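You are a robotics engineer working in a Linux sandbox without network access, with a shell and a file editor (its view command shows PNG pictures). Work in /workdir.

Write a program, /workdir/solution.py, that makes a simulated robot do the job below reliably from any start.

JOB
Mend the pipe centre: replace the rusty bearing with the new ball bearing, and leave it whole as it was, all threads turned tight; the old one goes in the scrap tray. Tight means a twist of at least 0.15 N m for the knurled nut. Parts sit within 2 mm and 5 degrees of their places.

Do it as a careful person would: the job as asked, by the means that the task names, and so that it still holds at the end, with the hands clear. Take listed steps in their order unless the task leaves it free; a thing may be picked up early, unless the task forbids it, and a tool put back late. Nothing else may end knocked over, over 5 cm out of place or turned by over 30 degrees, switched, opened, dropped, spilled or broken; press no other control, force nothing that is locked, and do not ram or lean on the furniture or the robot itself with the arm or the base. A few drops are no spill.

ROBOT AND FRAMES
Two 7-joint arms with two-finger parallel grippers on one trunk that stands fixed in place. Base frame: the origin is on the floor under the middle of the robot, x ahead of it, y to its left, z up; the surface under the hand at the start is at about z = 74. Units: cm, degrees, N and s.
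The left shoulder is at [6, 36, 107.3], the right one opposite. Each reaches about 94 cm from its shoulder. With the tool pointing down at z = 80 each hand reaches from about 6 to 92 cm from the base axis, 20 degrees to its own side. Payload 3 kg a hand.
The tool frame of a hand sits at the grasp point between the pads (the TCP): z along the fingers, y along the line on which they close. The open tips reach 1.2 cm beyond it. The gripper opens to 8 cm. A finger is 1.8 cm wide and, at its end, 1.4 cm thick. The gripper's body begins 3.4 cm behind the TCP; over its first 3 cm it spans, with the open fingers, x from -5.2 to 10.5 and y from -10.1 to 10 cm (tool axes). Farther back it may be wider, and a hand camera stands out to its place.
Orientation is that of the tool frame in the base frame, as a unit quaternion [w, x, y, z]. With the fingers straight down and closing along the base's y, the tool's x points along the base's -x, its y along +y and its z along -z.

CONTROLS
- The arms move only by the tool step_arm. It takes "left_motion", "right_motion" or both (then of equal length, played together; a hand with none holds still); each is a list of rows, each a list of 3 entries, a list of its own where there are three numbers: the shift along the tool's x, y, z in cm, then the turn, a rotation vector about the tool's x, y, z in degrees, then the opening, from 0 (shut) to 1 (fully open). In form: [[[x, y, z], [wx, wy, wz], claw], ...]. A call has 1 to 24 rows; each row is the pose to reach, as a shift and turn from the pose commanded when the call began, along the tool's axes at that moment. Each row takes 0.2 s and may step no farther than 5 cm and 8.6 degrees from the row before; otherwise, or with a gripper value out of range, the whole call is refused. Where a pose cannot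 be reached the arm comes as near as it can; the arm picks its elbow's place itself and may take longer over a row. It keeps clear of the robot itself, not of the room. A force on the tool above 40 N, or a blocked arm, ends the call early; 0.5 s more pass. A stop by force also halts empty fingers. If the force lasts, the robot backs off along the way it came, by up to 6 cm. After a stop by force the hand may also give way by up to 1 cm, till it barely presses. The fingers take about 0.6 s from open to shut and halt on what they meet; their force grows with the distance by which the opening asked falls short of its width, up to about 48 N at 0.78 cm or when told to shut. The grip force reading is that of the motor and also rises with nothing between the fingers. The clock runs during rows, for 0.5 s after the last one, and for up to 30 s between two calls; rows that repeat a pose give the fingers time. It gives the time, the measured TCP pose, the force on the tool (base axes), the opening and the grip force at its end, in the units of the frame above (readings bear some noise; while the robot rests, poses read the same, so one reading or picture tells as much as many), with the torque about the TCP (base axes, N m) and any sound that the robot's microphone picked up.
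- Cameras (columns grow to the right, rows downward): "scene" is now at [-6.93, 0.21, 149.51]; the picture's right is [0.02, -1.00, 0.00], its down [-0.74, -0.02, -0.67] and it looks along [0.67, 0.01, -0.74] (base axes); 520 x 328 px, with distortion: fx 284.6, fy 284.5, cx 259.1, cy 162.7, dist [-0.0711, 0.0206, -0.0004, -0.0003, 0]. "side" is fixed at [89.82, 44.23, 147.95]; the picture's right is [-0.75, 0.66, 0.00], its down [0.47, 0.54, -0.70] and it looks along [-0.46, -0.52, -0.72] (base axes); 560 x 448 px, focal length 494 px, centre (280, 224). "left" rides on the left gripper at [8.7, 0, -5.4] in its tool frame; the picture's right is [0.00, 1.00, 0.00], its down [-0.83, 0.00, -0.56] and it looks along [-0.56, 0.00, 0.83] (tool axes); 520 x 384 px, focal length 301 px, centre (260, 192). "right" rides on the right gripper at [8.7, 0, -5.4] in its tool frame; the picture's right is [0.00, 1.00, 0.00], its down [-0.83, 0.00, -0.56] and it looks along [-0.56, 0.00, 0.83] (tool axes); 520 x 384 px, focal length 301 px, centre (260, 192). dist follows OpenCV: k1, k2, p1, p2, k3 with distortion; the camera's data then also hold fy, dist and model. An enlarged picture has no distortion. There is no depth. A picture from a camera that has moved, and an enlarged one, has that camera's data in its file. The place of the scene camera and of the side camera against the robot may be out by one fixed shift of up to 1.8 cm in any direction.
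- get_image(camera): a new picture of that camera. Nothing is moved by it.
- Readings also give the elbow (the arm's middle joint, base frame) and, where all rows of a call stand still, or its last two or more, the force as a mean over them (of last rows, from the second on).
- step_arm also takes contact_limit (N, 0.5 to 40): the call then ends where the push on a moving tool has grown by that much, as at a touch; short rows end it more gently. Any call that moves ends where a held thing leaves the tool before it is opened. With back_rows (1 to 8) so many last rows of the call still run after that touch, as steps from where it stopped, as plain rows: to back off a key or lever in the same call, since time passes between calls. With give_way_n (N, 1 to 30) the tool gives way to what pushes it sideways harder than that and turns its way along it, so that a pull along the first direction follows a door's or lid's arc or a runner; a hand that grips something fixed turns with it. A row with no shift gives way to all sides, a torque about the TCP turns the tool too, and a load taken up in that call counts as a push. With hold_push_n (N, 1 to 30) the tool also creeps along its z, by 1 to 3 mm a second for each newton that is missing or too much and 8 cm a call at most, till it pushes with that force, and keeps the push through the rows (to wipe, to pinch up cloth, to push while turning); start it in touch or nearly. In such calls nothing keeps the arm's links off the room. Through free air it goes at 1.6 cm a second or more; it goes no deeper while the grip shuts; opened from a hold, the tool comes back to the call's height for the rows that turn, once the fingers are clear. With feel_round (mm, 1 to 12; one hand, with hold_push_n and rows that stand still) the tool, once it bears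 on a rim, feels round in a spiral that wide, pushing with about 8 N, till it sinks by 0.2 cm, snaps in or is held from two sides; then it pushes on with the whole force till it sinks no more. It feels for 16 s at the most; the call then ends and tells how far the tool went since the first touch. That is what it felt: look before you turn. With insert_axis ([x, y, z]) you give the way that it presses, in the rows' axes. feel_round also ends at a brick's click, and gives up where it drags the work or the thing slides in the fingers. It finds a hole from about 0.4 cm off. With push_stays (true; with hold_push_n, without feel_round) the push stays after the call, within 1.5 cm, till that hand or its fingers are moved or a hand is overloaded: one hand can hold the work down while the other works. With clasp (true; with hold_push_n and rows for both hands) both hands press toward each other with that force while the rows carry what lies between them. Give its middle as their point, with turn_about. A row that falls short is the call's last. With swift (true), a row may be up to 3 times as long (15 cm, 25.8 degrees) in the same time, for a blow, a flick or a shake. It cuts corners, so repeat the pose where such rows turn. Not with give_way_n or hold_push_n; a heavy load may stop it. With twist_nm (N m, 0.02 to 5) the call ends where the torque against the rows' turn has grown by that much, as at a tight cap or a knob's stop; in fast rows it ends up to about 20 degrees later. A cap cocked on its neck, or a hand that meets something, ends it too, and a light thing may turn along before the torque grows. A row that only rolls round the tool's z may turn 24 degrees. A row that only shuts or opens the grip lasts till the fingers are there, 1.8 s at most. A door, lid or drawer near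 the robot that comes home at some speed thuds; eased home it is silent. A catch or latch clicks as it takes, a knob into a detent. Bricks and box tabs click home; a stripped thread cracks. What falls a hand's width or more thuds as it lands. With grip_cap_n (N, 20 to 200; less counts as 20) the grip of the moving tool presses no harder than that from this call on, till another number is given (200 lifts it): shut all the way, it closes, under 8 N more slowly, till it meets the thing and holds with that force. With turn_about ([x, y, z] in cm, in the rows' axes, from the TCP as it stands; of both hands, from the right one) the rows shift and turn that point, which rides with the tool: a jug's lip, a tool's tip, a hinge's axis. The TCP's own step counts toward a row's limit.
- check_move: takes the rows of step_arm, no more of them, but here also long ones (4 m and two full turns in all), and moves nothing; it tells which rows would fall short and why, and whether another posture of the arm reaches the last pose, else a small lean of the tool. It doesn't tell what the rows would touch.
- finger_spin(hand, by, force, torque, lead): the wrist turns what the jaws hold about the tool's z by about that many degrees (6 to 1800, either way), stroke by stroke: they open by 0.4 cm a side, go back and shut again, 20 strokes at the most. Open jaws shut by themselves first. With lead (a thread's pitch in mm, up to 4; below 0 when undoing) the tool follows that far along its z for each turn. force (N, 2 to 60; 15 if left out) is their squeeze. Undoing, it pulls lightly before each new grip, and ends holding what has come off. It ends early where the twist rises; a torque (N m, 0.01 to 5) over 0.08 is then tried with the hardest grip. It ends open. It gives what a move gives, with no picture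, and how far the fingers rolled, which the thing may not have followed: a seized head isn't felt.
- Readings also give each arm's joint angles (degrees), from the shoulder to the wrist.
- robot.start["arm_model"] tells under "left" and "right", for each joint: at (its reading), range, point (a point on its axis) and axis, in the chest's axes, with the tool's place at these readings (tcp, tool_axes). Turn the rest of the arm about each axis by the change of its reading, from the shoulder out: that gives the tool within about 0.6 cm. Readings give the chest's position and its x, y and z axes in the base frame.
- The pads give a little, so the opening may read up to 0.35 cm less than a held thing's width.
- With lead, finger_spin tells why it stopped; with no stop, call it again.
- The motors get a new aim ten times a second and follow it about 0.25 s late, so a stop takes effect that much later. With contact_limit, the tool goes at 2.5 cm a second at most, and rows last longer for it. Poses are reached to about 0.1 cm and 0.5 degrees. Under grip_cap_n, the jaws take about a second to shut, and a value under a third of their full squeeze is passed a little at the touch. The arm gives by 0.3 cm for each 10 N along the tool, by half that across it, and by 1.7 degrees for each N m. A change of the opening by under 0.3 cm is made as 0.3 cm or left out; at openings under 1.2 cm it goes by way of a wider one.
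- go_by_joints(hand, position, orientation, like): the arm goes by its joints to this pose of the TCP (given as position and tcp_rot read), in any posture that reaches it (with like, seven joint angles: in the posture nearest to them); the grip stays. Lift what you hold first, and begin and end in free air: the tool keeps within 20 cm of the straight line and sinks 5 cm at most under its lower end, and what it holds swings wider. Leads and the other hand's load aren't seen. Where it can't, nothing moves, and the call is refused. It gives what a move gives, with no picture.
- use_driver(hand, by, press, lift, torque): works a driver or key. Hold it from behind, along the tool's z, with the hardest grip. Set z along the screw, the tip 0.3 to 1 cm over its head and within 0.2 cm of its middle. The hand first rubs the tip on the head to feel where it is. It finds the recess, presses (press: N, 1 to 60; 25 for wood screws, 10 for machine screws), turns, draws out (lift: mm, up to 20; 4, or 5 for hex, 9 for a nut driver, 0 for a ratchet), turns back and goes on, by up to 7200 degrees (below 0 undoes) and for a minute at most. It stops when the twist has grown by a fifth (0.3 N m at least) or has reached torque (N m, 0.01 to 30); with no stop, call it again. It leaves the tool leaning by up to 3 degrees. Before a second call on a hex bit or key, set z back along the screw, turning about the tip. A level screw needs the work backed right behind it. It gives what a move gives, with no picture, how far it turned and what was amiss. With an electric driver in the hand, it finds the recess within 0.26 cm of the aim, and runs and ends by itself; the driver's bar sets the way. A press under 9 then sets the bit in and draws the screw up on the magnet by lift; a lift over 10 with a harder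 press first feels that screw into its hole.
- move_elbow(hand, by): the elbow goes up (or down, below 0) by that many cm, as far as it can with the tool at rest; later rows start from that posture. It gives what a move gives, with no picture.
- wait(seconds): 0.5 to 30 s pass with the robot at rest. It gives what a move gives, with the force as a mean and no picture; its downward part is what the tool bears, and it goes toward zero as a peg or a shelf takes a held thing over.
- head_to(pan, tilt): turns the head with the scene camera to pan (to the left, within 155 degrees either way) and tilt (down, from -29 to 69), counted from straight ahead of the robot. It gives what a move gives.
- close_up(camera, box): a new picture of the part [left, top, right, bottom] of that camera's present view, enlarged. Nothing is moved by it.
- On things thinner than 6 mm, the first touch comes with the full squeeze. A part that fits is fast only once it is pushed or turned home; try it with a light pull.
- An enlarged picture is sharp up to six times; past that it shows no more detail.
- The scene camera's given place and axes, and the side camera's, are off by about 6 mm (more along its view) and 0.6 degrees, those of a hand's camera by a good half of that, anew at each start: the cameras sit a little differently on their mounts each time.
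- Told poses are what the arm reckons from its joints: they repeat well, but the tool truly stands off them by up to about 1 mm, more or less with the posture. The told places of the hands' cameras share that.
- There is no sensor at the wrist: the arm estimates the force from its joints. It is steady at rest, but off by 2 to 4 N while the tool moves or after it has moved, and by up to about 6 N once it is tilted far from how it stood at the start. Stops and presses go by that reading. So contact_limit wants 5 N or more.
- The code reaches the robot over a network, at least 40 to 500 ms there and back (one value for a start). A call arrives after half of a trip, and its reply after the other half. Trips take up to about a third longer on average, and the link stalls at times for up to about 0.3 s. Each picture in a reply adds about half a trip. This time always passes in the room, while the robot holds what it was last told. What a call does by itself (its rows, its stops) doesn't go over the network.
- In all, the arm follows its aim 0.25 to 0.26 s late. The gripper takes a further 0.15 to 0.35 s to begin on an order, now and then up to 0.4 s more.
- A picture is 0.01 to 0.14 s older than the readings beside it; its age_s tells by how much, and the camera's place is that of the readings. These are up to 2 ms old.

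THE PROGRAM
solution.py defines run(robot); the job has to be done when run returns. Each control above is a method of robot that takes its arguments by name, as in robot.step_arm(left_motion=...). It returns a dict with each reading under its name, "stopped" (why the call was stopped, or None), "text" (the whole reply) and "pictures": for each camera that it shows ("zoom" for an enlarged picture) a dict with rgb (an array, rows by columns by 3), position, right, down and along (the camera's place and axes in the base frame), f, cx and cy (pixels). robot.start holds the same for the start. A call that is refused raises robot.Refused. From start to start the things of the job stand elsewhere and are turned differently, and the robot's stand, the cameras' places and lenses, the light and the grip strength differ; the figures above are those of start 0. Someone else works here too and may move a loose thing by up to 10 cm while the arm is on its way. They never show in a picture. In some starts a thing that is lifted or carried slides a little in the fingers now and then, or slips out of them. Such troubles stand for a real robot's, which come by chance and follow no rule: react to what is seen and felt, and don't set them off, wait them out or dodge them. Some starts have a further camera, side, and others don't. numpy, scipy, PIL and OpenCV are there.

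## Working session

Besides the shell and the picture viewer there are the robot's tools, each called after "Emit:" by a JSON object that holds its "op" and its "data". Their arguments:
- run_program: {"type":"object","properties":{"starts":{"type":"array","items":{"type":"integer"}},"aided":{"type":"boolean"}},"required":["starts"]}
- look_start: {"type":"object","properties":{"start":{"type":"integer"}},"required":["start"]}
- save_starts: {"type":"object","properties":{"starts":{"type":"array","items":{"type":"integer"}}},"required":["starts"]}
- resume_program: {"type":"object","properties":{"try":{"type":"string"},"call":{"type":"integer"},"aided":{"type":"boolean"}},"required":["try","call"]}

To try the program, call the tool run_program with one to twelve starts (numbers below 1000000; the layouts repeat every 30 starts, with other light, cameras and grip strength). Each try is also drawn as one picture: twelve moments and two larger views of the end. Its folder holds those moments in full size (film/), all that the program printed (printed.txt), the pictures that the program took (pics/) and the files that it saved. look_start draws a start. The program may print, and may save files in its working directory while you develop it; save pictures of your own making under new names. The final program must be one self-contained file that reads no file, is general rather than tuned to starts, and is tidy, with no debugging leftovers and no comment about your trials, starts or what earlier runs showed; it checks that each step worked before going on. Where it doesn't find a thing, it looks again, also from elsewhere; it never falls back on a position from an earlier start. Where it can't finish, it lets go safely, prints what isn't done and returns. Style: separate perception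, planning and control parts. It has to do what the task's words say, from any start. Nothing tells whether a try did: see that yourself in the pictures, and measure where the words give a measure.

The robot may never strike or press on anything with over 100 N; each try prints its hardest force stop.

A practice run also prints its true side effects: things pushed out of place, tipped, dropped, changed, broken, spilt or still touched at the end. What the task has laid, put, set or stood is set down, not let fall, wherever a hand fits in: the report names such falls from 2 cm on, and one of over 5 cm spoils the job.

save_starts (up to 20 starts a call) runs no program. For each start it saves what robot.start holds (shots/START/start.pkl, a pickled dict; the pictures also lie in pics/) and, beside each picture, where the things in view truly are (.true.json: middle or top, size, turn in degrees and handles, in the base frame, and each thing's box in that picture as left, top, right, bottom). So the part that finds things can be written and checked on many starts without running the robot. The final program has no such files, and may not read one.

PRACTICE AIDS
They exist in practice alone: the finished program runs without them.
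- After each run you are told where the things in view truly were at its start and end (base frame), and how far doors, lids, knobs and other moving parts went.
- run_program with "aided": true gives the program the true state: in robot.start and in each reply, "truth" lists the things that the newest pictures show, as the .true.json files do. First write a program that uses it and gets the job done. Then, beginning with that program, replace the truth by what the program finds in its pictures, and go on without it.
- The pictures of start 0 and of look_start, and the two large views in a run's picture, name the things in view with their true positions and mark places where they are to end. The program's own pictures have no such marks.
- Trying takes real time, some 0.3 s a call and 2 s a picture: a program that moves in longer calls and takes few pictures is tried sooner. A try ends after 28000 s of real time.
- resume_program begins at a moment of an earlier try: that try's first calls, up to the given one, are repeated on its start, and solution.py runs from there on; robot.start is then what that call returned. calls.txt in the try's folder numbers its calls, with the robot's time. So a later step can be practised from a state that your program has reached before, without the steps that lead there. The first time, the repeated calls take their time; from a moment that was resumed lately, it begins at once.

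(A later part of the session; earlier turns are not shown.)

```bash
        return self.look_at(arm, part, guess, 3.0)

    def look_at_load(self, arm):
        """Measures how the held part sits in the fingers."""
        part, pose = arm.load, arm.load_pose()
        view = arm.camera.close(pose.centre, part.radius + part.half + 0.8)
        slid = [replace(pose, centre=pose.centre - drop * UP) for drop in (0.0, 0.3, 0.6)]
        swung = [replace(guess, axis=turn(angle * arm.axes[:, 1]) @ guess.axis)
                 for guess in slid for angle in (-30, -15, 15, 30)]
        for guesses, lean in ((slid, 2.0), (slid + swung, 8.0)):
            seen = max((refine([view], part, guess, (0.15, 0.15, 0.3), lean, 0.2) for guess in guesses),
                       key=lambda fitted: fitted.quality)
            if seen.quality > 0.55:
                break
        if seen.quality < 0.4:
            raise Trouble(f"the {part.name} does not sit in the fingers as it should")
        arm.held = Pose((seen.centre - arm.position) @ arm.axes, seen.axis @ arm.axes)

    def outlooks(self, place):
        """Wide views, one after another: from over a place, from the head, and from round the holder."""
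        stations = [place[:2], None] + [self.bench.spindle + offset for offset in ((6, 0), (2, 16), (2, -16))]
        for station in stations:
            if station is None:
                view, masks = self.overview()
                self.note_boxes(view, masks)
                yield view, masks
            elif any(in_reach(side, station) for side in SHOULDERS):
                arm = self.arm_for(station, [self.fitter])
                arm.rise(SKY + 8)
                arm.travel(np.array([*station, LOOKOUT]), pointing_down())
                yield self.glance(arm)

    def search(self, part, place):
        """Looks for a part that is not where it was thought to be, beginning at a place."""
        bench = self.bench
        on_spindle = part not in (NUT, CONE) or part is NUT or NUT not in bench.poses
        if on_spindle and np.linalg.norm(place[:2] - bench.spindle) < 6:
            if self.inspect(self.use(self.fitter), part, bench.seat(part)):
                return
        tried = []
        for view, masks in self.outlooks(place):
            mask = masks[part.colour].copy()
            for other, pose in bench.poses.items():
                points = outline(other, pose, view)[0]
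                if len(points) > 2:
                    mask[silhouette(view, placed(points, pose)) > 0] = 0
            fresh = [guess for guess in spot(view, mask, part, bench.floors) if guess.quality > 0.45
                     and sum(np.linalg.norm(guess.centre[:2] - old) < 1.5 for old in tried) < 2]
            for guess in fresh[:3]:
                tried.append(guess.centre[:2])
                try:
                    if self.inspect(self.arm_for(guess.centre, [self.fitter]), part, guess):
                        return
                except Trouble:
                    continue
        if not self.inspect(self.use(self.fitter), part, bench.seat(part)):
            raise Failure(f"the {part.name} is nowhere to be seen")


# ---------------------------------------------------------------------------
# Control: the job
# ---------------------------------------------------------------------------

TIGHT = 0.25             # N m: well over the twist that the job asks for


class Job(Workplace):
    """Takes the pipe centre apart and puts it together again."""

    def take(self, arm, part):
        """Picks a part up. It is looked at once more from close by, in case it has been moved."""
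        bench = self.bench
        pose = bench.poses[part]
        pose = self.inspect(arm, part, pose)
        for _ in range(4):
            if pose is None:
                raise Trouble(f"the {part.name} is not where it was")
            target = arm.first_reachable(plan_grasps(bench, part, pose))
            arm.set_opening(target.opening)
            if bench.on_spindle(pose) or target.tilt:
                break
            arm.travel(target.position + 4.5 * UP, target.axes)
            before, pose = pose, self.look_at(arm, part, pose, 1.5)
            if pose and np.linalg.norm(pose.centre - before.centre) < 0.5 and abs(pose.axis @ before.axis) > 0.99:
                target = replace(target, position=target.position + pose.centre - before.centre)
                break
        else:
            raise Trouble(f"the {part.name} does not stay in one place")
        arm.travel(target.raised_to(min(arm.position[2], arm.travel_height(target.axes))).position, target.axes)
        if arm.glide(target.position, target.axes, pace=0.4, touch=12) and arm.position[2] > target.position[2] + 0.3:
            raise Trouble(f"the fingers do not get down to the {part.name}")
        held = Pose((pose.centre - arm.position) @ arm.axes * [1, 0, 1], unit(pose.axis @ arm.axes * [1, 0, 1]))
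        if part is NUT and bench.on_spindle(pose):
            arm.spin(-(360 * max(NUT_FREE - pose.centre[2], 0) / PITCH + 540), 35)
        arm.set_opening(0.0)
        if not arm.grips(part):
            raise Trouble(f"the fingers missed the {part.name}")
        arm.load, arm.held = part, held
        del bench.poses[part]
        if arm.glide(arm.position + 1.5 * UP, pace=0.3, touch=18):
            arm.set_opening(target.opening)
            raise Trouble(f"the {part.name} does not come free")
        arm.rise(arm.travel_height(arm.axes))

    def lower(self, arm, aim, slack, on_spindle=False):
        """Lowers the held part till it rests. aim() gives the tool's pose for that as the part now sits."""
        for attempt in range(4):
            position, axes = aim()
            arm.travel(np.array([*position[:2], arm.position[2]]), axes)
            if on_spindle:
                arm.glide(np.array([*position[:2], arm.position[2]]), axes)
            touched = arm.glide(position - 0.4 * UP, axes, pace=0.25 if on_spindle else 0.5, touch=10)
            self.look_at_load(arm)
            if arm.position[2] - aim()[0][2] < (slack if touched else 0.15):
                return
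            if on_spindle and attempt in (1, 2):
                arm.feel_round()
        raise Trouble(f"the {arm.load.name} does not go down to its place")

    def release(self, arm):
        """Lets go of the part, and gives its pose as it is then seen from above."""
        part, pose = arm.load, arm.load_pose()
        arm.set_opening(part.opening)
        self.bench.poses[part] = pose
        if pose.lean > 10 or arm.axes[2, 2] > -0.98:
            return self.inspect(arm, part, pose)
        arm.rise(SKY + FINGER_TIP if self.bench.on_spindle(pose) else arm.position[2] + 5)
        return self.look_at(arm, part, pose, 1.5)

    def set_down(self, arm, place):
        """Sets the held part down at a place on the table or in the tray."""
        part, floor = arm.load, self.bench.floor(place)
        self.look_at_load(arm)
        chosen = arm.first_reachable(plan_set_downs(self.bench, part, arm.held, place))
        arm.over(chosen.position, chosen.axes)

        def aim():
            return resting_target(part, arm.held, place, floor, chosen.yaw, chosen.tilt).position, chosen.axes

        self.lower(arm, aim, 0.6)
        pose = self.release(arm)
        if pose is None:
            raise Trouble(f"the {part.name} is not where it was set down")
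        return pose

    def bare_spot(self, arm, sides):
        """Carries the held part over a place that these arms reach and that is seen to be bare."""
        taken = []
        for _ in range(4):
            spots = [place for place in self.bench.free_spots(arm.load, sides)
                     if all(np.linalg.norm(place - other) > 8 for other in taken)]
            if not spots:
                break
            arm.over(spots[0], pointing_down())
            view, masks = self.glance(arm)
            patch = silhouette(view, block((-4, 4), (-4, 4), (0, 0)) + [*spots[0], TABLE]) > 0
            if masks["mat"][patch].mean() > 0.95:
                return spots[0]
            taken.append(spots[0])
        raise Trouble("there is no free place on the table")

    def set_aside(self, arm, sides=()):
        self.set_down(arm, self.bare_spot(arm, {arm.side, *(sides or [self.fitter])}))

    def scrap(self, arm):
        """Sets the old bearing down in the middle of the tray."""
        for _ in range(4):
            place = self.tray().centre
            arm.over(place, pointing_down())
            del self.bench.boxes[TRAY.colour]
            self.glance(arm)
            if TRAY.colour not in self.bench.boxes:
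                arm.rise(LOOKOUT)
                self.glance(arm)
            elif np.linalg.norm(self.tray().centre - place) < 1.5:
                break
        pose = self.set_down(arm, self.tray().centre)
        arm.rise(SKY + FINGER_TIP)
        self.glance(arm)
        if not self.bench.in_tray(pose):
            raise Trouble("the old bearing does not lie in the tray")

    def tray(self):
        if TRAY.colour not in self.bench.boxes:
            for _ in self.outlooks(self.bench.spindle):
                if TRAY.colour in self.bench.boxes:
                    break
            else:
                raise Failure("the scrap tray is nowhere to be seen")
        return self.bench.boxes[TRAY.colour]

    def mount(self, arm):
        """Puts the held part on the spindle; the nut is then screwed down."""
        bench, part = self.bench, arm.load
        arm.over(bench.spindle, pointing_down())
        self.look_at_load(arm)
        self.lower(arm, lambda: plan_mounting(bench, part, arm.held), 0.2, on_spindle=True)
        if part is NUT:
            arm.load = None
            self.screw_down(arm)
            arm.rise(SKY + FINGER_TIP)
            pose = self.look_at(arm, part, bench.seat(part), 0.3)
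        else:
            pose = self.release(arm)
        if pose is None or pose.lean > 4 or np.linalg.norm(pose.centre - bench.seat(part).centre) > 0.18:
            raise Trouble(f"the {part.name} does not sit in its place")

    def screw_down(self, arm):
        """Runs the nut down its thread, and turns it till it is felt to be tight."""
        seat = self.bench.seat(NUT).centre[2]
        height = NUT_FREE
        for _ in range(6):
            arm.spin(360 * max(height - seat, 0) / PITCH + 180, 20)
            arm.set_opening(NUT.opening)
            pose = self.look_at(arm, NUT, self.bench.seat(NUT), 0.3)
            if pose is None or pose.centre[2] > max(height - 0.1, seat + 0.15):
                raise Trouble("the nut does not run down its thread")
            height = pose.centre[2]
            arm.glide(np.array([*self.bench.spindle, height + NUT.grip]), pointing_down())
            if height < seat + 0.15 and arm.twist() > TIGHT:
                return
        raise Trouble("the nut does not come tight")

    def let_go(self, arm):
        """Frees a hand after trouble. What it still holds is lowered till it touches, on a free spot if it can."""
        if arm.load:
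            part = arm.load
            try:
                self.bare_spot(arm, [arm.side])
            except Trouble:
                pass
            for _ in range(3):
                if arm.load and arm.glide(np.array([*arm.position[:2], TABLE + 1.0]), pace=0.5, touch=12):
                    break
            self.bench.poses.pop(part, None)
        arm.set_opening(max(arm.width + 1.0, 5.0) if arm.width < 7 else 8.0)
        arm.rise(SKY + FINGER_TIP)

    def bring(self, part, sides, finish):
        """Has one of these arms pick a part up and finish with it, and tries again after trouble.

        A part that lies on its side, or that only the other arm reaches, is first stood on a free spot.
        """
        place, trouble = self.bench.spindle, None
        for _ in range(10):
            arm = None
            try:
                if part not in self.bench.poses:
                    self.search(part, place)
                place = self.bench.poses[part].centre
                arm = self.arm_for(place, sides())
                self.take(arm, part)
                upright = righted(part, Pose(place, pointing_down() @ arm.held.axis)).lean < 6
                if arm.side in sides() and upright:
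                    return finish(arm)
                self.set_aside(arm, sides())
            except Trouble as error:
                trouble = error
                print(f"Trying again: {trouble}.")
                if arm:
                    self.recover(arm)
                    place = arm.position
        raise Failure(trouble or f"the {part.name} cannot be stood upright")

    def recover(self, arm):
        for _ in range(2):
            try:
                return self.let_go(arm)
            except Trouble:
                continue

    def check_scrap(self):
        """Makes sure that the old bearing still lies in the tray."""
        view, masks = self.overview()
        self.note_boxes(view, masks)
        if not any(self.bench.in_tray(pose) for pose in spot(view, masks[OLD.colour], OLD, self.bench.floors)[:1]):
            self.bring(OLD, self.tray_sides, self.scrap)

    def tray_sides(self):
        place = self.tray().centre
        return ([side for side in SHOULDERS if in_reach(side, place)]
                or [min(SHOULDERS, key=lambda side: np.linalg.norm(place - SHOULDERS[side]))])

    def steps(self):
        def fitter():
            return [self.fitter]

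        return [("find the pipe centre", self.survey),
                ("take the nut off", lambda: self.bring(NUT, fitter, self.set_aside)),
                ("take the cone head off", lambda: self.bring(CONE, fitter, self.set_aside)),
                ("put the rusty bearing in the scrap tray", lambda: self.bring(OLD, self.tray_sides, self.scrap)),
                ("fit the new bearing", lambda: self.bring(NEW, fitter, self.mount)),
                ("put the cone head back", lambda: self.bring(CONE, fitter, self.mount)),
                ("screw the nut on tight", lambda: self.bring(NUT, fitter, self.mount)),
                ("check the scrap tray", self.check_scrap),
                ("take the hands clear", lambda: self.use(None))]


def run(robot):
    job = Job(robot)
    steps = job.steps()
    for index, (_, step) in enumerate(steps):
        try:
            step()
        except (Trouble, Failure, robot.Refused) as error:
            for arm in job.arms.values():
                job.recover(arm)
            print(f"Stopped: {error}. Not done: {'; '.join(name for name, _ in steps[index:])}.")
            return
    print("The pipe centre is mended and its nut is tight; the rusty bearing lies in the scrap tray.")
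E
cat > dev/wrap.py <<'E'


# ===== practice wrapper =====
import time as _time, pickle as _pickle, traceback as _tb
np.set_printoptions(precision=2, suppress=True, linewidth=200)
_LOG=[]; _T0=_time.time(); _N=[0]; _TRUTH={}; _CLK=[0]; _PIC=[0]
def _log(*a):
    _LOG.append(f"{_CLK[0]:6.1f} #{_N[0]:3d} p{_PIC[0]:02d} "+' '.join(str(x) for x in a))
class _Robot:
    def __init__(s,r): s._r=r; s.start=r.start; s.Refused=r.Refused
    def __getattr__(s,n):
        def f(**kw):
            _N[0]+=1
            if _N[0]>1300 or _time.time()-_T0>1200: raise RuntimeError('practice budget')
            r=getattr(s._r,n)(**kw); _CLK[0]=r.get('clock',_CLK[0])
            for t in r.get('truth',[]):
                if 'centre' in t and not(t['name']=='ball bearing' and abs(t['centre'][2]-80.9)<0.15): _TRUTH[t['name']]=t
            if n=='close_up':
                _PIC[0]+=1; _pickle.dump(dict(full=r['pictures']['zoom'],truth=r.get('truth',[]),side=kw['camera']),open(f'p{_PIC[0]:03d}.pkl','wb'))
            if r.get('stopped') or n=='finger_spin':
                sd='left' if 'left_motion' in kw or kw.get('hand')=='left' else 'right'
                _log('  stop',n,(r['stopped'] or '')[:60],r.get(sd+'_position'),r.get(sd+'_wrist_force'),r.get(sd+'_gripper_width'),r.get('fingers rolled',''))
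            if n=='check_move' and 'fall short' in r['text']: _log('  short',r['text'][:110])
            return r
        return f
def _true(part):
    t=_TRUTH.get('ball bearing' if part is NEW else part.name)
    return '' if t is None else f"true {t['centre']} {t['tilt']}"
def _fmt(p): return 'None' if p is None else f"{p.centre} lean {p.lean:.1f} q {p.quality:.2f}"
def _hook(cls,name,after):
    old=getattr(cls,name)
    def new(s,*a,**k):
        try: r=old(s,*a,**k)
        except (Trouble,Failure) as e: _log(name,'!!',e); raise
        after(s,r,*a); return r
    setattr(cls,name,new)
_hook(Workplace,'look_at',lambda s,r,arm,part,g,reach:_log('look',arm.side[0],part.name,_fmt(r),_true(part),'' if r else f'guess {g.centre}'))
_hook(Workplace,'look_at_load',lambda s,r,arm:_log('load',arm.load.name,arm.held.centre,_fmt(arm.load_pose()),_true(arm.load)))
_hook(Workplace,'calibrate',lambda s,r,arm:_log('cal',arm.side,arm.camera.mount,s.bench.spindle))
_hook(Workplace,'survey',lambda s,r:_log('survey',{k:(b.centre,round(b.yaw)) for k,b in s.bench.boxes.items()},'leaflet',round(-depth_in(s.bench.leaflet,s.bench.spindle),1)))
_hook(Workplace,'search',lambda s,r,part,pl:_log('search done',part.name))
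_hook(Arm,'twist',lambda s,r:_log('twist',round(r,2)))
_hook(Arm,'first_reachable',lambda s,r,t:(r.yaw or r.tilt) and _log('  target',r.position,round(r.yaw),r.tilt,r.opening))
_hook(Arm,'feel_round',lambda s,r:_log('feel',s.position))
_hook(Job,'take',lambda s,r,arm,part:_log('took',part.name,arm.width))
_hook(Job,'lower',lambda s,r,arm,*a:None)
_run=run
def run(robot):
    try: _run(_Robot(robot))
    finally:
        open('log.txt','w').write('\n'.join(_LOG)+'\n'); print('calls',_N[0],'pics',_PIC[0],'real',round(_time.time()-_T0),[l[18:] for l in _LOG if 'twist' in l])
E
cat > dev/build.sh <<'E'
#!/bin/bash
cd /workdir; cat src/[a-f]_*.py > /tmp/core.py
if [ "$1" = final ]; then cp /tmp/core.py solution.py; else cat /tmp/core.py dev/wrap.py "$@" > solution.py; fi
python3 -m py_compile solution.py && wc -l solution.py
E
chmod +x dev/build.sh; dev/build.sh
```

```text
1421 solution.py
```

Emit:
{"op": "run_program", "data": {"starts": [0], "aided": true}}

```text
start 0: the program ran to its end; ended at 728 s after 195 calls; force stops 0; side effects: none; picture: runs/015_start0/film.png
truly, at the start (base frame, cm): ball bearing middle [63.5, -29.0, 76.5], turned -91.0 degrees; cone head middle [57.0, -5.0, 82.8], turned -90.0 degrees; knurled nut middle [57.0, -5.0, 86.3], turned -90.0 degrees; scrap top [55.0, 20.0, 74.4], turned -87.0 degrees; scrap tray middle [55.0, 20.0, 75.4], turned -87.0 degrees; bearing carton middle [63.5, -29.0, 75.0], turned -97.0 degrees
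truly, at the end (base frame, cm): ball bearing middle [57.0, -5.0, 83.1], turned -97.0 degrees; cone head middle [56.9, -5.0, 82.8], turned -90.0 degrees; knurled nut middle [57.0, -5.0, 86.3], turned 74.0 degrees; rusty bearing middle [55.1, 20.1, 74.9], turned -82.0 degrees; scrap top [55.0, 20.0, 74.4], turned -87.0 degrees; bearing carton middle [63.5, -29.0, 75.0], turned -97.0 degrees; scrap tray middle [55.0, 20.0, 75.4], turned -87.0 degrees
The pipe centre is mended and its nut is tight; the rusty bearing lies in the scrap tray.
calls 195 pics 48 real 343 ['ist 0.44']
```

```bash
cd /workdir; ls; ls runs | tail -5; wc -l src/*.py; cat runs/015_start0/log.txt | cut -c1-200 | head -120
```

```text
__pycache__
dev
mont.py
pics
runs
shots
solution.py
src
start0
012_start8
012_start9
013_start0
014_start0
015_start0
  110 src/a_head.py
  208 src/b_fit.py
  164 src/c_scene.py
  235 src/d_plan.py
  213 src/e_control.py
  440 src/f_job.py
 1370 total
  31.3 # 19 p08 cal left [-0.32 -0.02  0.31 -0.37 -0.24  0.01] [56.91 -5.03]
  66.1 # 36 p15 cal right [0.15 0.21 0.57 0.09 0.04 0.06] [56.98 -4.95]
  66.1 # 36 p15 survey {'navy': (array([56.98, -4.95]), 0), 'red': (array([54.85, 19.98]), 3), 'azure': (array([ 63.27, -28.94]), -8)} leaflet 16.4
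  66.1 # 37 p15   short right hand would fall short: row 4, 5, 6 (row 4: joint 2, 7 at its end (1 is at the shoulder); short by 0.2 cm
  66.1 # 38 p15   short right hand would fall short: row 4, 5 (row 4: joint 7 at its end (1 is at the shoulder); short by 0.1 cm and 1
  66.1 # 39 p15   target [56.98 -4.95 89.9 ] 90 0 4.6
  76.0 # 42 p16 look r knurled nut [56.97 -4.89 86.22] lean 0.6 q 0.73 true [57.0, -5.0, 86.3] 0 
 161.1 # 47 p16   stop finger_spin  [56.99, -5.01, 87.23] [1.0, -0.2, -1.2] 3.98 -981.0
 236.6 # 48 p16   stop finger_spin  [56.97, -5.0, 87.76] [0.1, 0.3, -0.8] 3.85 -890.0
 268.4 # 49 p16   stop finger_spin it has come off its thread and is still held [56.96, -4.99, 88.41] [0.6, 1.2, -0.9] 2.47 -360.0
 271.6 # 51 p16 took knurled nut 2.45
 280.1 # 55 p18 load knurled nut [0.05 0.06 0.98] [40.67 -4.78 89.02] lean 1.0 q 0.00 true [40.7, -4.9, 89.1] 1
 293.3 # 60 p18   stop step_arm stopped in row 9 (right hand): the force on the tool changed [40.79, -5.03, 75.61] [0.5, -0.8, 1.1] 2.45 
 295.3 # 62 p19 load knurled nut [0.05 0.07 0.92] [40.72 -4.85 74.71] lean 0.2 q 0.00 true [40.8, -4.9, 74.7] 0
 300.0 # 65 p20 look r knurled nut [40.75 -4.87 74.7 ] lean 0.0 q 0.88 true [40.8, -4.9, 74.7] 0 
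 306.6 # 69 p21 look r cone head [56.95 -4.94 82.86] lean 0.6 q 0.80 true [57.0, -5.0, 82.8] 0 
 322.0 # 76 p21 took cone head 4.99
 324.4 # 79 p23 load cone head [-0.09  0.05  0.62] [ 47.69 -21.59  91.47] lean 0.3 q 0.00 true [47.7, -21.6, 91.5] 0
 337.6 # 84 p23   stop step_arm stopped in row 9 (right hand): the force on the tool changed [47.52, -21.71, 77.37] [0.5, 1.1, -2.8] 4.99 
 339.6 # 86 p24 load cone head [-0.05  0.06  0.71] [ 47.57 -21.65  76.66] lean 0.1 q 0.00 true [47.6, -21.7, 76.7] 0
 344.2 # 89 p25 look r cone head [ 47.75 -21.7   76.67] lean 5.4 q 0.61 true [47.6, -21.7, 76.7] 0 
 350.6 # 93 p26 look r rusty bearing [56.96 -4.93 83.09] lean 0.2 q 0.88 true [57.0, -5.0, 83.1] 0 
 364.7 #100 p26 took rusty bearing 3.38
 367.5 #103 p28 load rusty bearing [-0.05  0.05  0.84] [54.9  20.01 89.26] lean 0.5 q 0.00 true [54.9, 20.0, 89.3] 0
 380.3 #109 p29 load rusty bearing [-0.03  0.06  0.82] [55.01 20.18 74.89] lean 0.1 q 0.00 true [55.1, 20.1, 74.9] 0
 385.1 #112 p30 look r rusty bearing [55.02 20.23 74.91] lean 0.0 q 1.00 true [55.1, 20.1, 74.9] 0 
 394.5 #117 p32 look r new bearing [ 63.48 -28.95  76.5 ] lean 0.0 q 0.89 true [63.5, -29.0, 76.5] 0 
 401.9 #121 p33 look r new bearing [ 63.47 -28.95  76.5 ] lean 0.0 q 0.94 true [63.5, -29.0, 76.5] 0 
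 414.5 #126 p33 took new bearing 3.38
 417.3 #128 p34 load new bearing [0.01 0.04 0.8 ] [57.08 -4.9  89.16] lean 0.2 q 0.00 true [57.1, -5.0, 89.2] 0
 428.1 #132 p34   stop step_arm stopped in row 5 (right hand): the force on the tool changed [56.99, -5.03, 83.87] [-1.9, 0.3, -0.1] 3.35 
 430.1 #134 p35 load new bearing [0.02 0.09 0.76] [56.97 -4.94 83.11] lean 0.2 q 0.00 true [57.0, -5.0, 83.1] 0
 434.6 #137 p36 look r new bearing [56.96 -4.96 83.13] lean 0.1 q 0.83 true [57.0, -5.0, 83.1] 0 
 438.4 #140 p37 look r cone head [ 47.62 -21.63  76.65] lean 0.0 q 0.73 true [47.6, -21.7, 76.7] 0 
 447.4 #145 p38 look r cone head [ 47.59 -21.66  76.65] lean 0.0 q 0.68 true [47.6, -21.7, 76.7] 0 
 461.2 #150 p38 took cone head 4.99
 463.6 #152 p39 load cone head [-0.09  0.03  0.61] [57.03 -4.92 91.34] lean 0.2 q 0.00 true [57.0, -5.0, 91.3] 0
 476.6 #156 p39   stop step_arm stopped in row 15 (right hand): the force on the tool change [56.93, -5.01, 83.57] [4.3, 1.3, -3.4] 4.99 
 478.6 #158 p40 load cone head [0.02 0.04 0.69] [56.9  -4.97 82.88] lean 0.2 q 0.00 true [56.9, -5.0, 82.9] 0
 484.1 #161 p41 look r cone head [56.91 -4.96 82.86] lean 0.7 q 0.79 true [56.9, -5.0, 82.8] 0 
 487.8 #164 p42 look r knurled nut [40.74 -4.86 74.7 ] lean 0.0 q 0.95 true [40.8, -4.9, 74.7] 0 
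 497.7 #169 p43 look r knurled nut [40.74 -4.88 74.7 ] lean 0.0 q 0.90 true [40.8, -4.9, 74.7] 0 
 511.3 #174 p43 took knurled nut 2.45
 513.5 #176 p44 load knurled nut [0.01 0.1  0.66] [57.   -4.9  89.47] lean 0.4 q 0.00 true [57.0, -5.0, 89.5] 0
 520.1 #179 p44   stop step_arm stopped in row 11 (right hand): the force on the tool change [56.97, -5.02, 88.09] [0.1, 1.6, -1.1] 2.45 
 522.1 #181 p45 load knurled nut [0.01 0.08 0.92] [56.96 -4.94 87.17] lean 0.0 q 0.00 true [57.0, -5.0, 87.2] 0
 588.4 #182 p45   stop finger_spin  [57.0, -4.95, 87.67] [-1.1, 1.6, -1.5] 3.89 1000.0
 652.6 #183 p45   stop finger_spin  [56.98, -5.06, 87.34] [-0.2, -0.2, -0.7] 3.89 900.0
 706.4 #184 p45   stop finger_spin it turns too hard, or the strokes slip, at about 0.58 N m [57.03, -5.05, 87.38] [-0.3, -0.6, -1.0] 3.85 296.0
 708.1 #186 p46 look r knurled nut [56.94 -4.95 86.26] lean 0.1 q 0.76 true [57.0, -5.0, 86.3] 0 
 718.6 #190 p46 twist 0.44
 720.2 #192 p47 look r knurled nut [56.99 -4.97 86.25] lean 0.2 q 0.73 true [57.0, -5.0, 86.3] 0 
```

```bash
cd /workdir; cat src/a_head.py src/b_fit.py
```

```text
"""Mends the pipe centre: swaps its rusty bearing for the new one and closes it again.

Lengths are in cm, angles in degrees, and places in the robot's base frame.
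"""
from dataclasses import dataclass, field, replace

import cv2
import numpy as np
from scipy.optimize import least_squares, minimize
from scipy.spatial.transform import Rotation

# ---------------------------------------------------------------------------
# The things of the job
# ---------------------------------------------------------------------------

UP = np.array([0.0, 0.0, 1.0])
TABLE = 74.0


@dataclass(frozen=True)
class Part:
    """A turned part. Heights along its axis count from its middle."""
    name: str
    profile: tuple   # corners (radius, height) of its outer shape, from foot to top
    creases: tuple   # those corners that also show against the part itself
    marks: tuple     # circles on its faces: (radius, height, 1 if lighter outside, else -1)
    outside: int     # 1 if all around it is lighter, 0 if that may be either way
    colour: str
    seat: float      # its middle above the table when it is in place on the spindle
    grip: float      # where the tool holds it, above its middle
    opening: float   # how far the fingers open round it

    @property
    def radius(self):
        return max(r for r, _ in self.profile)

    @property
    def half(self):
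        return self.profile[-1][1]


def both_faces(height, *circles):
    return tuple((r, z, sign) for r, sign in circles for z in (height, -height))


NUT = Part("knurled nut", ((1.19, -0.7), (1.297, -0.59), (1.297, 0.59), (1.19, 0.7)), (),
           both_faces(0.7, (0.526, 1)), 1, "grey", 12.28, 0.65, 4.6)
CONE = Part("cone head", ((2.49, -2.65), (2.49, 0.7), (1.367, 2.65)), (1, 2),
            ((0.638, 2.65, 1), (1.76, -2.65, 1)), 0, "grey", 8.87, 0.7, 8.0)
OLD = Part("rusty bearing", ((1.675, -0.5), (1.74, -0.44), (1.74, 0.44), (1.675, 0.5)), (),
           both_faces(0.5, (1.443, 1), (1.138, -1)), 0, "rust", 9.1, 0.78, 5.6)
NEW = replace(OLD, name="new bearing", colour="grey")


@dataclass
class Pose:
    """Where a part is: its middle, and its axis from foot to top."""
    centre: np.ndarray
    axis: np.ndarray = field(default_factory=UP.copy)
    quality: float = 0.0

    @property
    def lean(self):
        return float(np.degrees(np.arccos(np.clip(self.axis[2], -1, 1))))


@dataclass
class Box:
    """The holder, the tray or the carton, standing on the table."""
    colour: str
    size: tuple
    floor: float     # how high above the table a part lies on it or in it
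    centre: np.ndarray = None
    yaw: float = 0.0

    def points(self, local):
        """Places given from the middle of the box's foot, in the base frame."""
        return np.asarray(local, float) @ turn(self.yaw * UP).T + [*self.centre, TABLE]

    def corners(self):
        return self.points(np.array([[x, y, z] for x in (-0.5, 0.5) for y in (-0.5, 0.5)
                                     for z in (0, 1)]) * self.size)

    def distance(self, place):
        """How far a place lies outside the box's footprint; below 0 inside it."""
        local = (np.asarray(place)[..., :2] - self.centre) @ turn(self.yaw * UP)[:2, :2]
        return np.max(np.abs(local) - np.array(self.size[:2]) / 2, axis=-1)


HOLDER = Box("navy", (7.0, 9.0, 4.3), 4.3)
TRAY = Box("red", (11.0, 14.0, 2.8), 0.4)
CARTON = Box("azure", (6.0, 6.0, 2.0), 2.0)
FLOORS = (TABLE, TABLE + TRAY.floor, TABLE + CARTON.floor, TABLE + HOLDER.floor)


def unit(v):
    return v / np.maximum(np.linalg.norm(v, axis=-1, keepdims=True), 1e-9)


def turn(vector):
    """The rotation matrix of a rotation vector in degrees."""
    return Rotation.from_rotvec(np.asarray(vector, float), degrees=True).as_matrix()


def frame_round(axis):
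    """Three axes, as columns, of which the last is the given one."""
    first = unit(np.cross([0.0, 1.0, 0.0] if abs(axis[1]) < 0.8 else [1.0, 0.0, 0.0], axis))
    return np.column_stack([first, np.cross(axis, first), axis])


# ---------------------------------------------------------------------------
# Perception: pictures, and the outlines of parts fitted to them
# ---------------------------------------------------------------------------

class View:
    """An undistorted picture and its camera, corrected by the error of the camera's mount."""

    def __init__(self, picture, mount=np.zeros(6)):
        self.rgb = cv2.GaussianBlur(picture["rgb"].astype(np.float32), (0, 0), 1.0)
        self.told_eye = np.array(picture["position"], float)
        self.told_axes = np.column_stack([picture[k] for k in ("right", "down", "along")])
        self.focal = float(picture["f"])
        self.middle = np.array([picture["cx"], picture["cy"]], float)
        self.size = np.array(self.rgb.shape[1::-1])
        self.remount(mount)

    def remount(self, mount):
        self.eye = self.told_eye + self.told_axes @ mount[:3]
        self.axes = self.told_axes @ turn(mount[3:])

    def project(self, points):
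        local = (np.asarray(points, float) - self.eye) @ self.axes
        return self.middle + self.focal * local[..., :2] / np.maximum(local[..., 2:], 0.5)

    def on_level(self, pixels, z):
        """The points at height z that these pixels show."""
        flat = (np.asarray(pixels, float) - self.middle) / self.focal
        rays = flat @ self.axes[:, :2].T + self.axes[:, 2]
        return self.eye + rays * (z - self.eye[2]) / np.minimum(rays[..., 2:], -0.02)

    def scale(self, point):
        """Pixels to the cm at a point."""
        return self.focal / max((point - self.eye) @ self.axes[:, 2], 0.5)

    def shows(self, pixels, margin=2):
        return np.all((pixels > margin) & (pixels < self.size - 1 - margin), axis=-1)

    def sample(self, pixels, image=None):
        """Values at a two-dimensional array of pixels."""
        return cv2.remap(self.rgb if image is None else image, pixels.astype(np.float32), None,
                         cv2.INTER_LINEAR, borderMode=cv2.BORDER_REPLICATE)


def outline(part, pose, view, spacing=0.15):
    """The part's edges that a view shows.

    Gives their points in the part's own axes, their normals in the picture, and
    the sign of the step in brightness along each normal (0 where it is unknown).
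    """
    frame = frame_round(pose.axis)
    eye = (view.eye - pose.centre) @ frame
    corners = np.array(part.profile)
    sides = np.diff(corners, axis=0)
    faces = np.vstack([[0, -1], unit(np.column_stack([sides[:, 1], -sides[:, 0]])), [0, 1]])
    pieces = []

    def circle(radius, height):
        angles = np.linspace(0, 2 * np.pi, int(2 * np.pi * radius / spacing) + 6, endpoint=False)
        radial = np.column_stack([np.cos(angles), np.sin(angles), 0 * angles])
        return radial, radius * radial + height * UP

    def add(points, tangents, outward, sign, keep):
        pieces.append([a[keep] for a in (points, tangents, outward, np.full(len(points), sign))])

    for index, (radius, height) in enumerate(corners):
        radial, points = circle(radius, height)
        below, above = (n[0] * radial + n[1] * UP for n in faces[index:index + 2])
        lit = [np.sum(n * (eye - points), axis=1) > 0 for n in (below, above)]
        add(points, np.cross(UP, radial), below + above, part.outside, lit[0] != lit[1])
        if index in part.creases:
            add(points, np.cross(UP, radial), below + above, 0, lit[0] & lit[1])
    for radius, height, sign in part.marks:
        radial, points = circle(radius, height)
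        facing = np.sign(height) * unit(eye - points)[:, 2] > 0.2
        add(points, np.cross(UP, radial), radial, sign, facing)
    for (radius, height), side, normal in zip(corners, sides, faces[1:]):
        cosine = (radius + normal[1] / normal[0] * (height - eye[2])) / max(np.hypot(*eye[:2]), 1e-6)
        steps = np.linspace(0, 1, int(np.hypot(*side) / spacing) + 2)[1:-1, None]
        for way in (1, -1) if abs(cosine) < 0.95 else ():
            angle = np.arctan2(eye[1], eye[0]) + way * np.arccos(cosine)
            radial = np.array([np.cos(angle), np.sin(angle), 0])
            along = side[0] * radial + side[1] * UP
            points = radius * radial + height * UP + steps * along
            add(points, along + 0 * points, radial + 0 * points, part.outside, slice(None))

    points, tangents, outward, signs = (np.concatenate(column) for column in zip(*pieces))
    across = np.cross(tangents, points - eye)
    across *= np.sign(np.sum(across * outward, axis=1, keepdims=True))
    normals = unit(across @ frame.T @ view.axes[:, :2])
    keep = view.shows(view.project(pose.centre + points @ frame.T))
    return points[keep], normals[keep], signs[keep]


def placed(points, pose):
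    return pose.centre + points @ frame_round(pose.axis).T


def edge_step(inner, outer, signs):
    """How clearly colours step from inner to outer in the expected way."""
    change = outer - inner
    return np.where(signs == 0, np.sqrt(np.mean(change ** 2, axis=-1)), signs * change.mean(axis=-1))


def snap(view, part, pose, reach):
    """Slides the outline over the picture, at the part's height, to where it fits best."""
    points, normals, signs = outline(part, pose, view, spacing=0.3)
    if len(points) < 12:
        return replace(pose, quality=0.0)
    scale = view.scale(pose.centre)
    gap = max(1.5, 0.08 * scale)
    span = np.arange(-np.floor(reach * scale / gap), np.floor(reach * scale / gap) + 1) * gap
    shifts = np.stack(np.meshgrid(span, span), axis=-1).reshape(-1, 1, 2)
    pixels = view.project(placed(points, pose)) + shifts
    inner, outer, before, after = (view.sample(pixels + way * gap * direction)
                                   for direction in (normals, normals[:, ::-1] * [1, -1]) for way in (-1, 1))
    steps = edge_step(inner, outer, signs) - edge_step(before, after, 0)
    scores = np.clip(steps / (np.mean(inner + outer, axis=-1) + 20) / 0.12, -1, 1).mean(axis=1)
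    best = np.argmax(scores)
    centre = view.on_level(view.project(pose.centre) + shifts[best, 0], pose.centre[2])
    return Pose(centre, pose.axis, float(scores[best]))


def match(view, part, pose, reach):
    """Looks for the picture's edges within reach pixels of the outline.

    Gives the outline's points and normals, the edges found, and which of them are clear.
    """
    points, normals, signs = outline(part, pose, view)
    if len(points) == 0:
        return points, normals, normals, np.zeros(0, bool)
    pixels = view.project(placed(points, pose))
    offsets = np.arange(-np.ceil(reach) - 2, np.ceil(reach) + 3)
    strips = pixels[:, None] + offsets[:, None] * normals[:, None]
    along = normals[:, None, ::-1] * [1, -1]
    colours = sum(view.sample(strips + k * along) for k in (-2, 0, 2)) / 3
    steps = edge_step(colours[:, :-2], colours[:, 2:], signs[:, None])
    peaks = (steps[:, 1:-1] >= steps[:, :-2]) & (steps[:, 1:-1] >= steps[:, 2:])
    nearness = np.exp(-(offsets[2:-2] / reach) ** 2)
    best = np.argmax(peaks * np.sqrt(np.maximum(steps[:, 1:-1], 0)) * nearness, axis=1)
    rows = np.arange(len(best))
    before, peak, after = (steps[rows, best + k] for k in range(3))
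    fine = np.clip(0.5 * (after - before) / np.maximum(2 * peak - before - after, 1e-6), -0.5, 0.5)
    edges = pixels + (offsets[best + 2] + fine)[:, None] * normals
    clear = peaks[rows, best] & (peak > 1.5 + 0.025 * colours[rows, best + 2].mean(axis=-1))
    return points, normals, edges, clear


def fit(views, part, arrange, spread, reach=0.25):
    """Finds the unknowns for which the part's outline lies on the edges in all views.

    arrange(unknowns) gives the part's pose; spread tells how large each unknown may be.
    Gives the unknowns and the share of the outline that is borne out.
    """
    spread = np.asarray(spread, float)
    unknowns = np.zeros(len(spread))

    def misses(pose, matches):
        return np.concatenate([np.sum((view.project(placed(points, pose)) - edges) * normals, axis=1)
                               for view, (points, normals, edges, _) in zip(views, matches)])

    for share in (1.0, 0.6, 0.3, 0.15, 0.0):
        pose = arrange(unknowns)
        reaches = [max(2.0, share * reach * view.scale(pose.centre)) for view in views]
        matches = [match(view, part, pose, r) for view, r in zip(views, reaches)]
        clear = np.concatenate([m[3] for m in matches])
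        if clear.sum() < 10:
            return unknowns, 0.0

        def residuals(scaled, noise=0.25 * max(reaches)):
            miss = misses(arrange(scaled * spread), matches)[clear] / noise
            return np.concatenate([0.4 * np.sign(miss) * np.sqrt(np.log1p(miss ** 2)), scaled])

        unknowns = least_squares(residuals, unknowns / spread, max_nfev=12).x * spread
    return unknowns, float(np.mean(clear & (np.abs(misses(arrange(unknowns), matches)) < 1.3)))


def refine(views, part, guess, shift=(1.0, 1.0, 0.01), lean=0.01, reach=0.25):
    """The pose near a guess that fits the views; shift and lean tell how far it may differ."""
    frame = frame_round(guess.axis)

    def arrange(unknowns):
        return Pose(guess.centre + unknowns[:3], turn(frame[:, :2] @ unknowns[3:]) @ guess.axis)

    unknowns, quality = fit(views, part, arrange, [*shift, lean, lean], reach)
    return replace(arrange(unknowns), quality=quality)


def calibrate(views, part, guess):
    """Finds a hand camera's mount error, and the place of an upright part seen from all round."""
    sightings = [refine([view], part, snap(view, part, guess, 1.2), (1.0, 1.0, 0.5)) for view in views]
    seen = [view.project(pose.centre) for view, pose in zip(views, sightings)]
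    spread = np.array([0.25, 0.25, 0.5, 0.3, 0.3, 0.3, 2.0, 2.0])

    def arrange(unknowns):
        for view in views:
            view.remount(unknowns[:6])
        return Pose(guess.centre + [*unknowns[6:], 0])

    def residuals(scaled):
        centre = arrange(scaled * spread).centre
        return np.concatenate([(view.project(centre) - pixel) / 3 for view, pixel in zip(views, seen)]
                              + [scaled])

    rough = least_squares(residuals, np.zeros(8), loss="soft_l1").x * spread
    step, quality = fit(views, part, lambda step: arrange(rough + step), spread, 0.15)
    return (rough + step)[:6], replace(arrange(rough + step), quality=quality)
```

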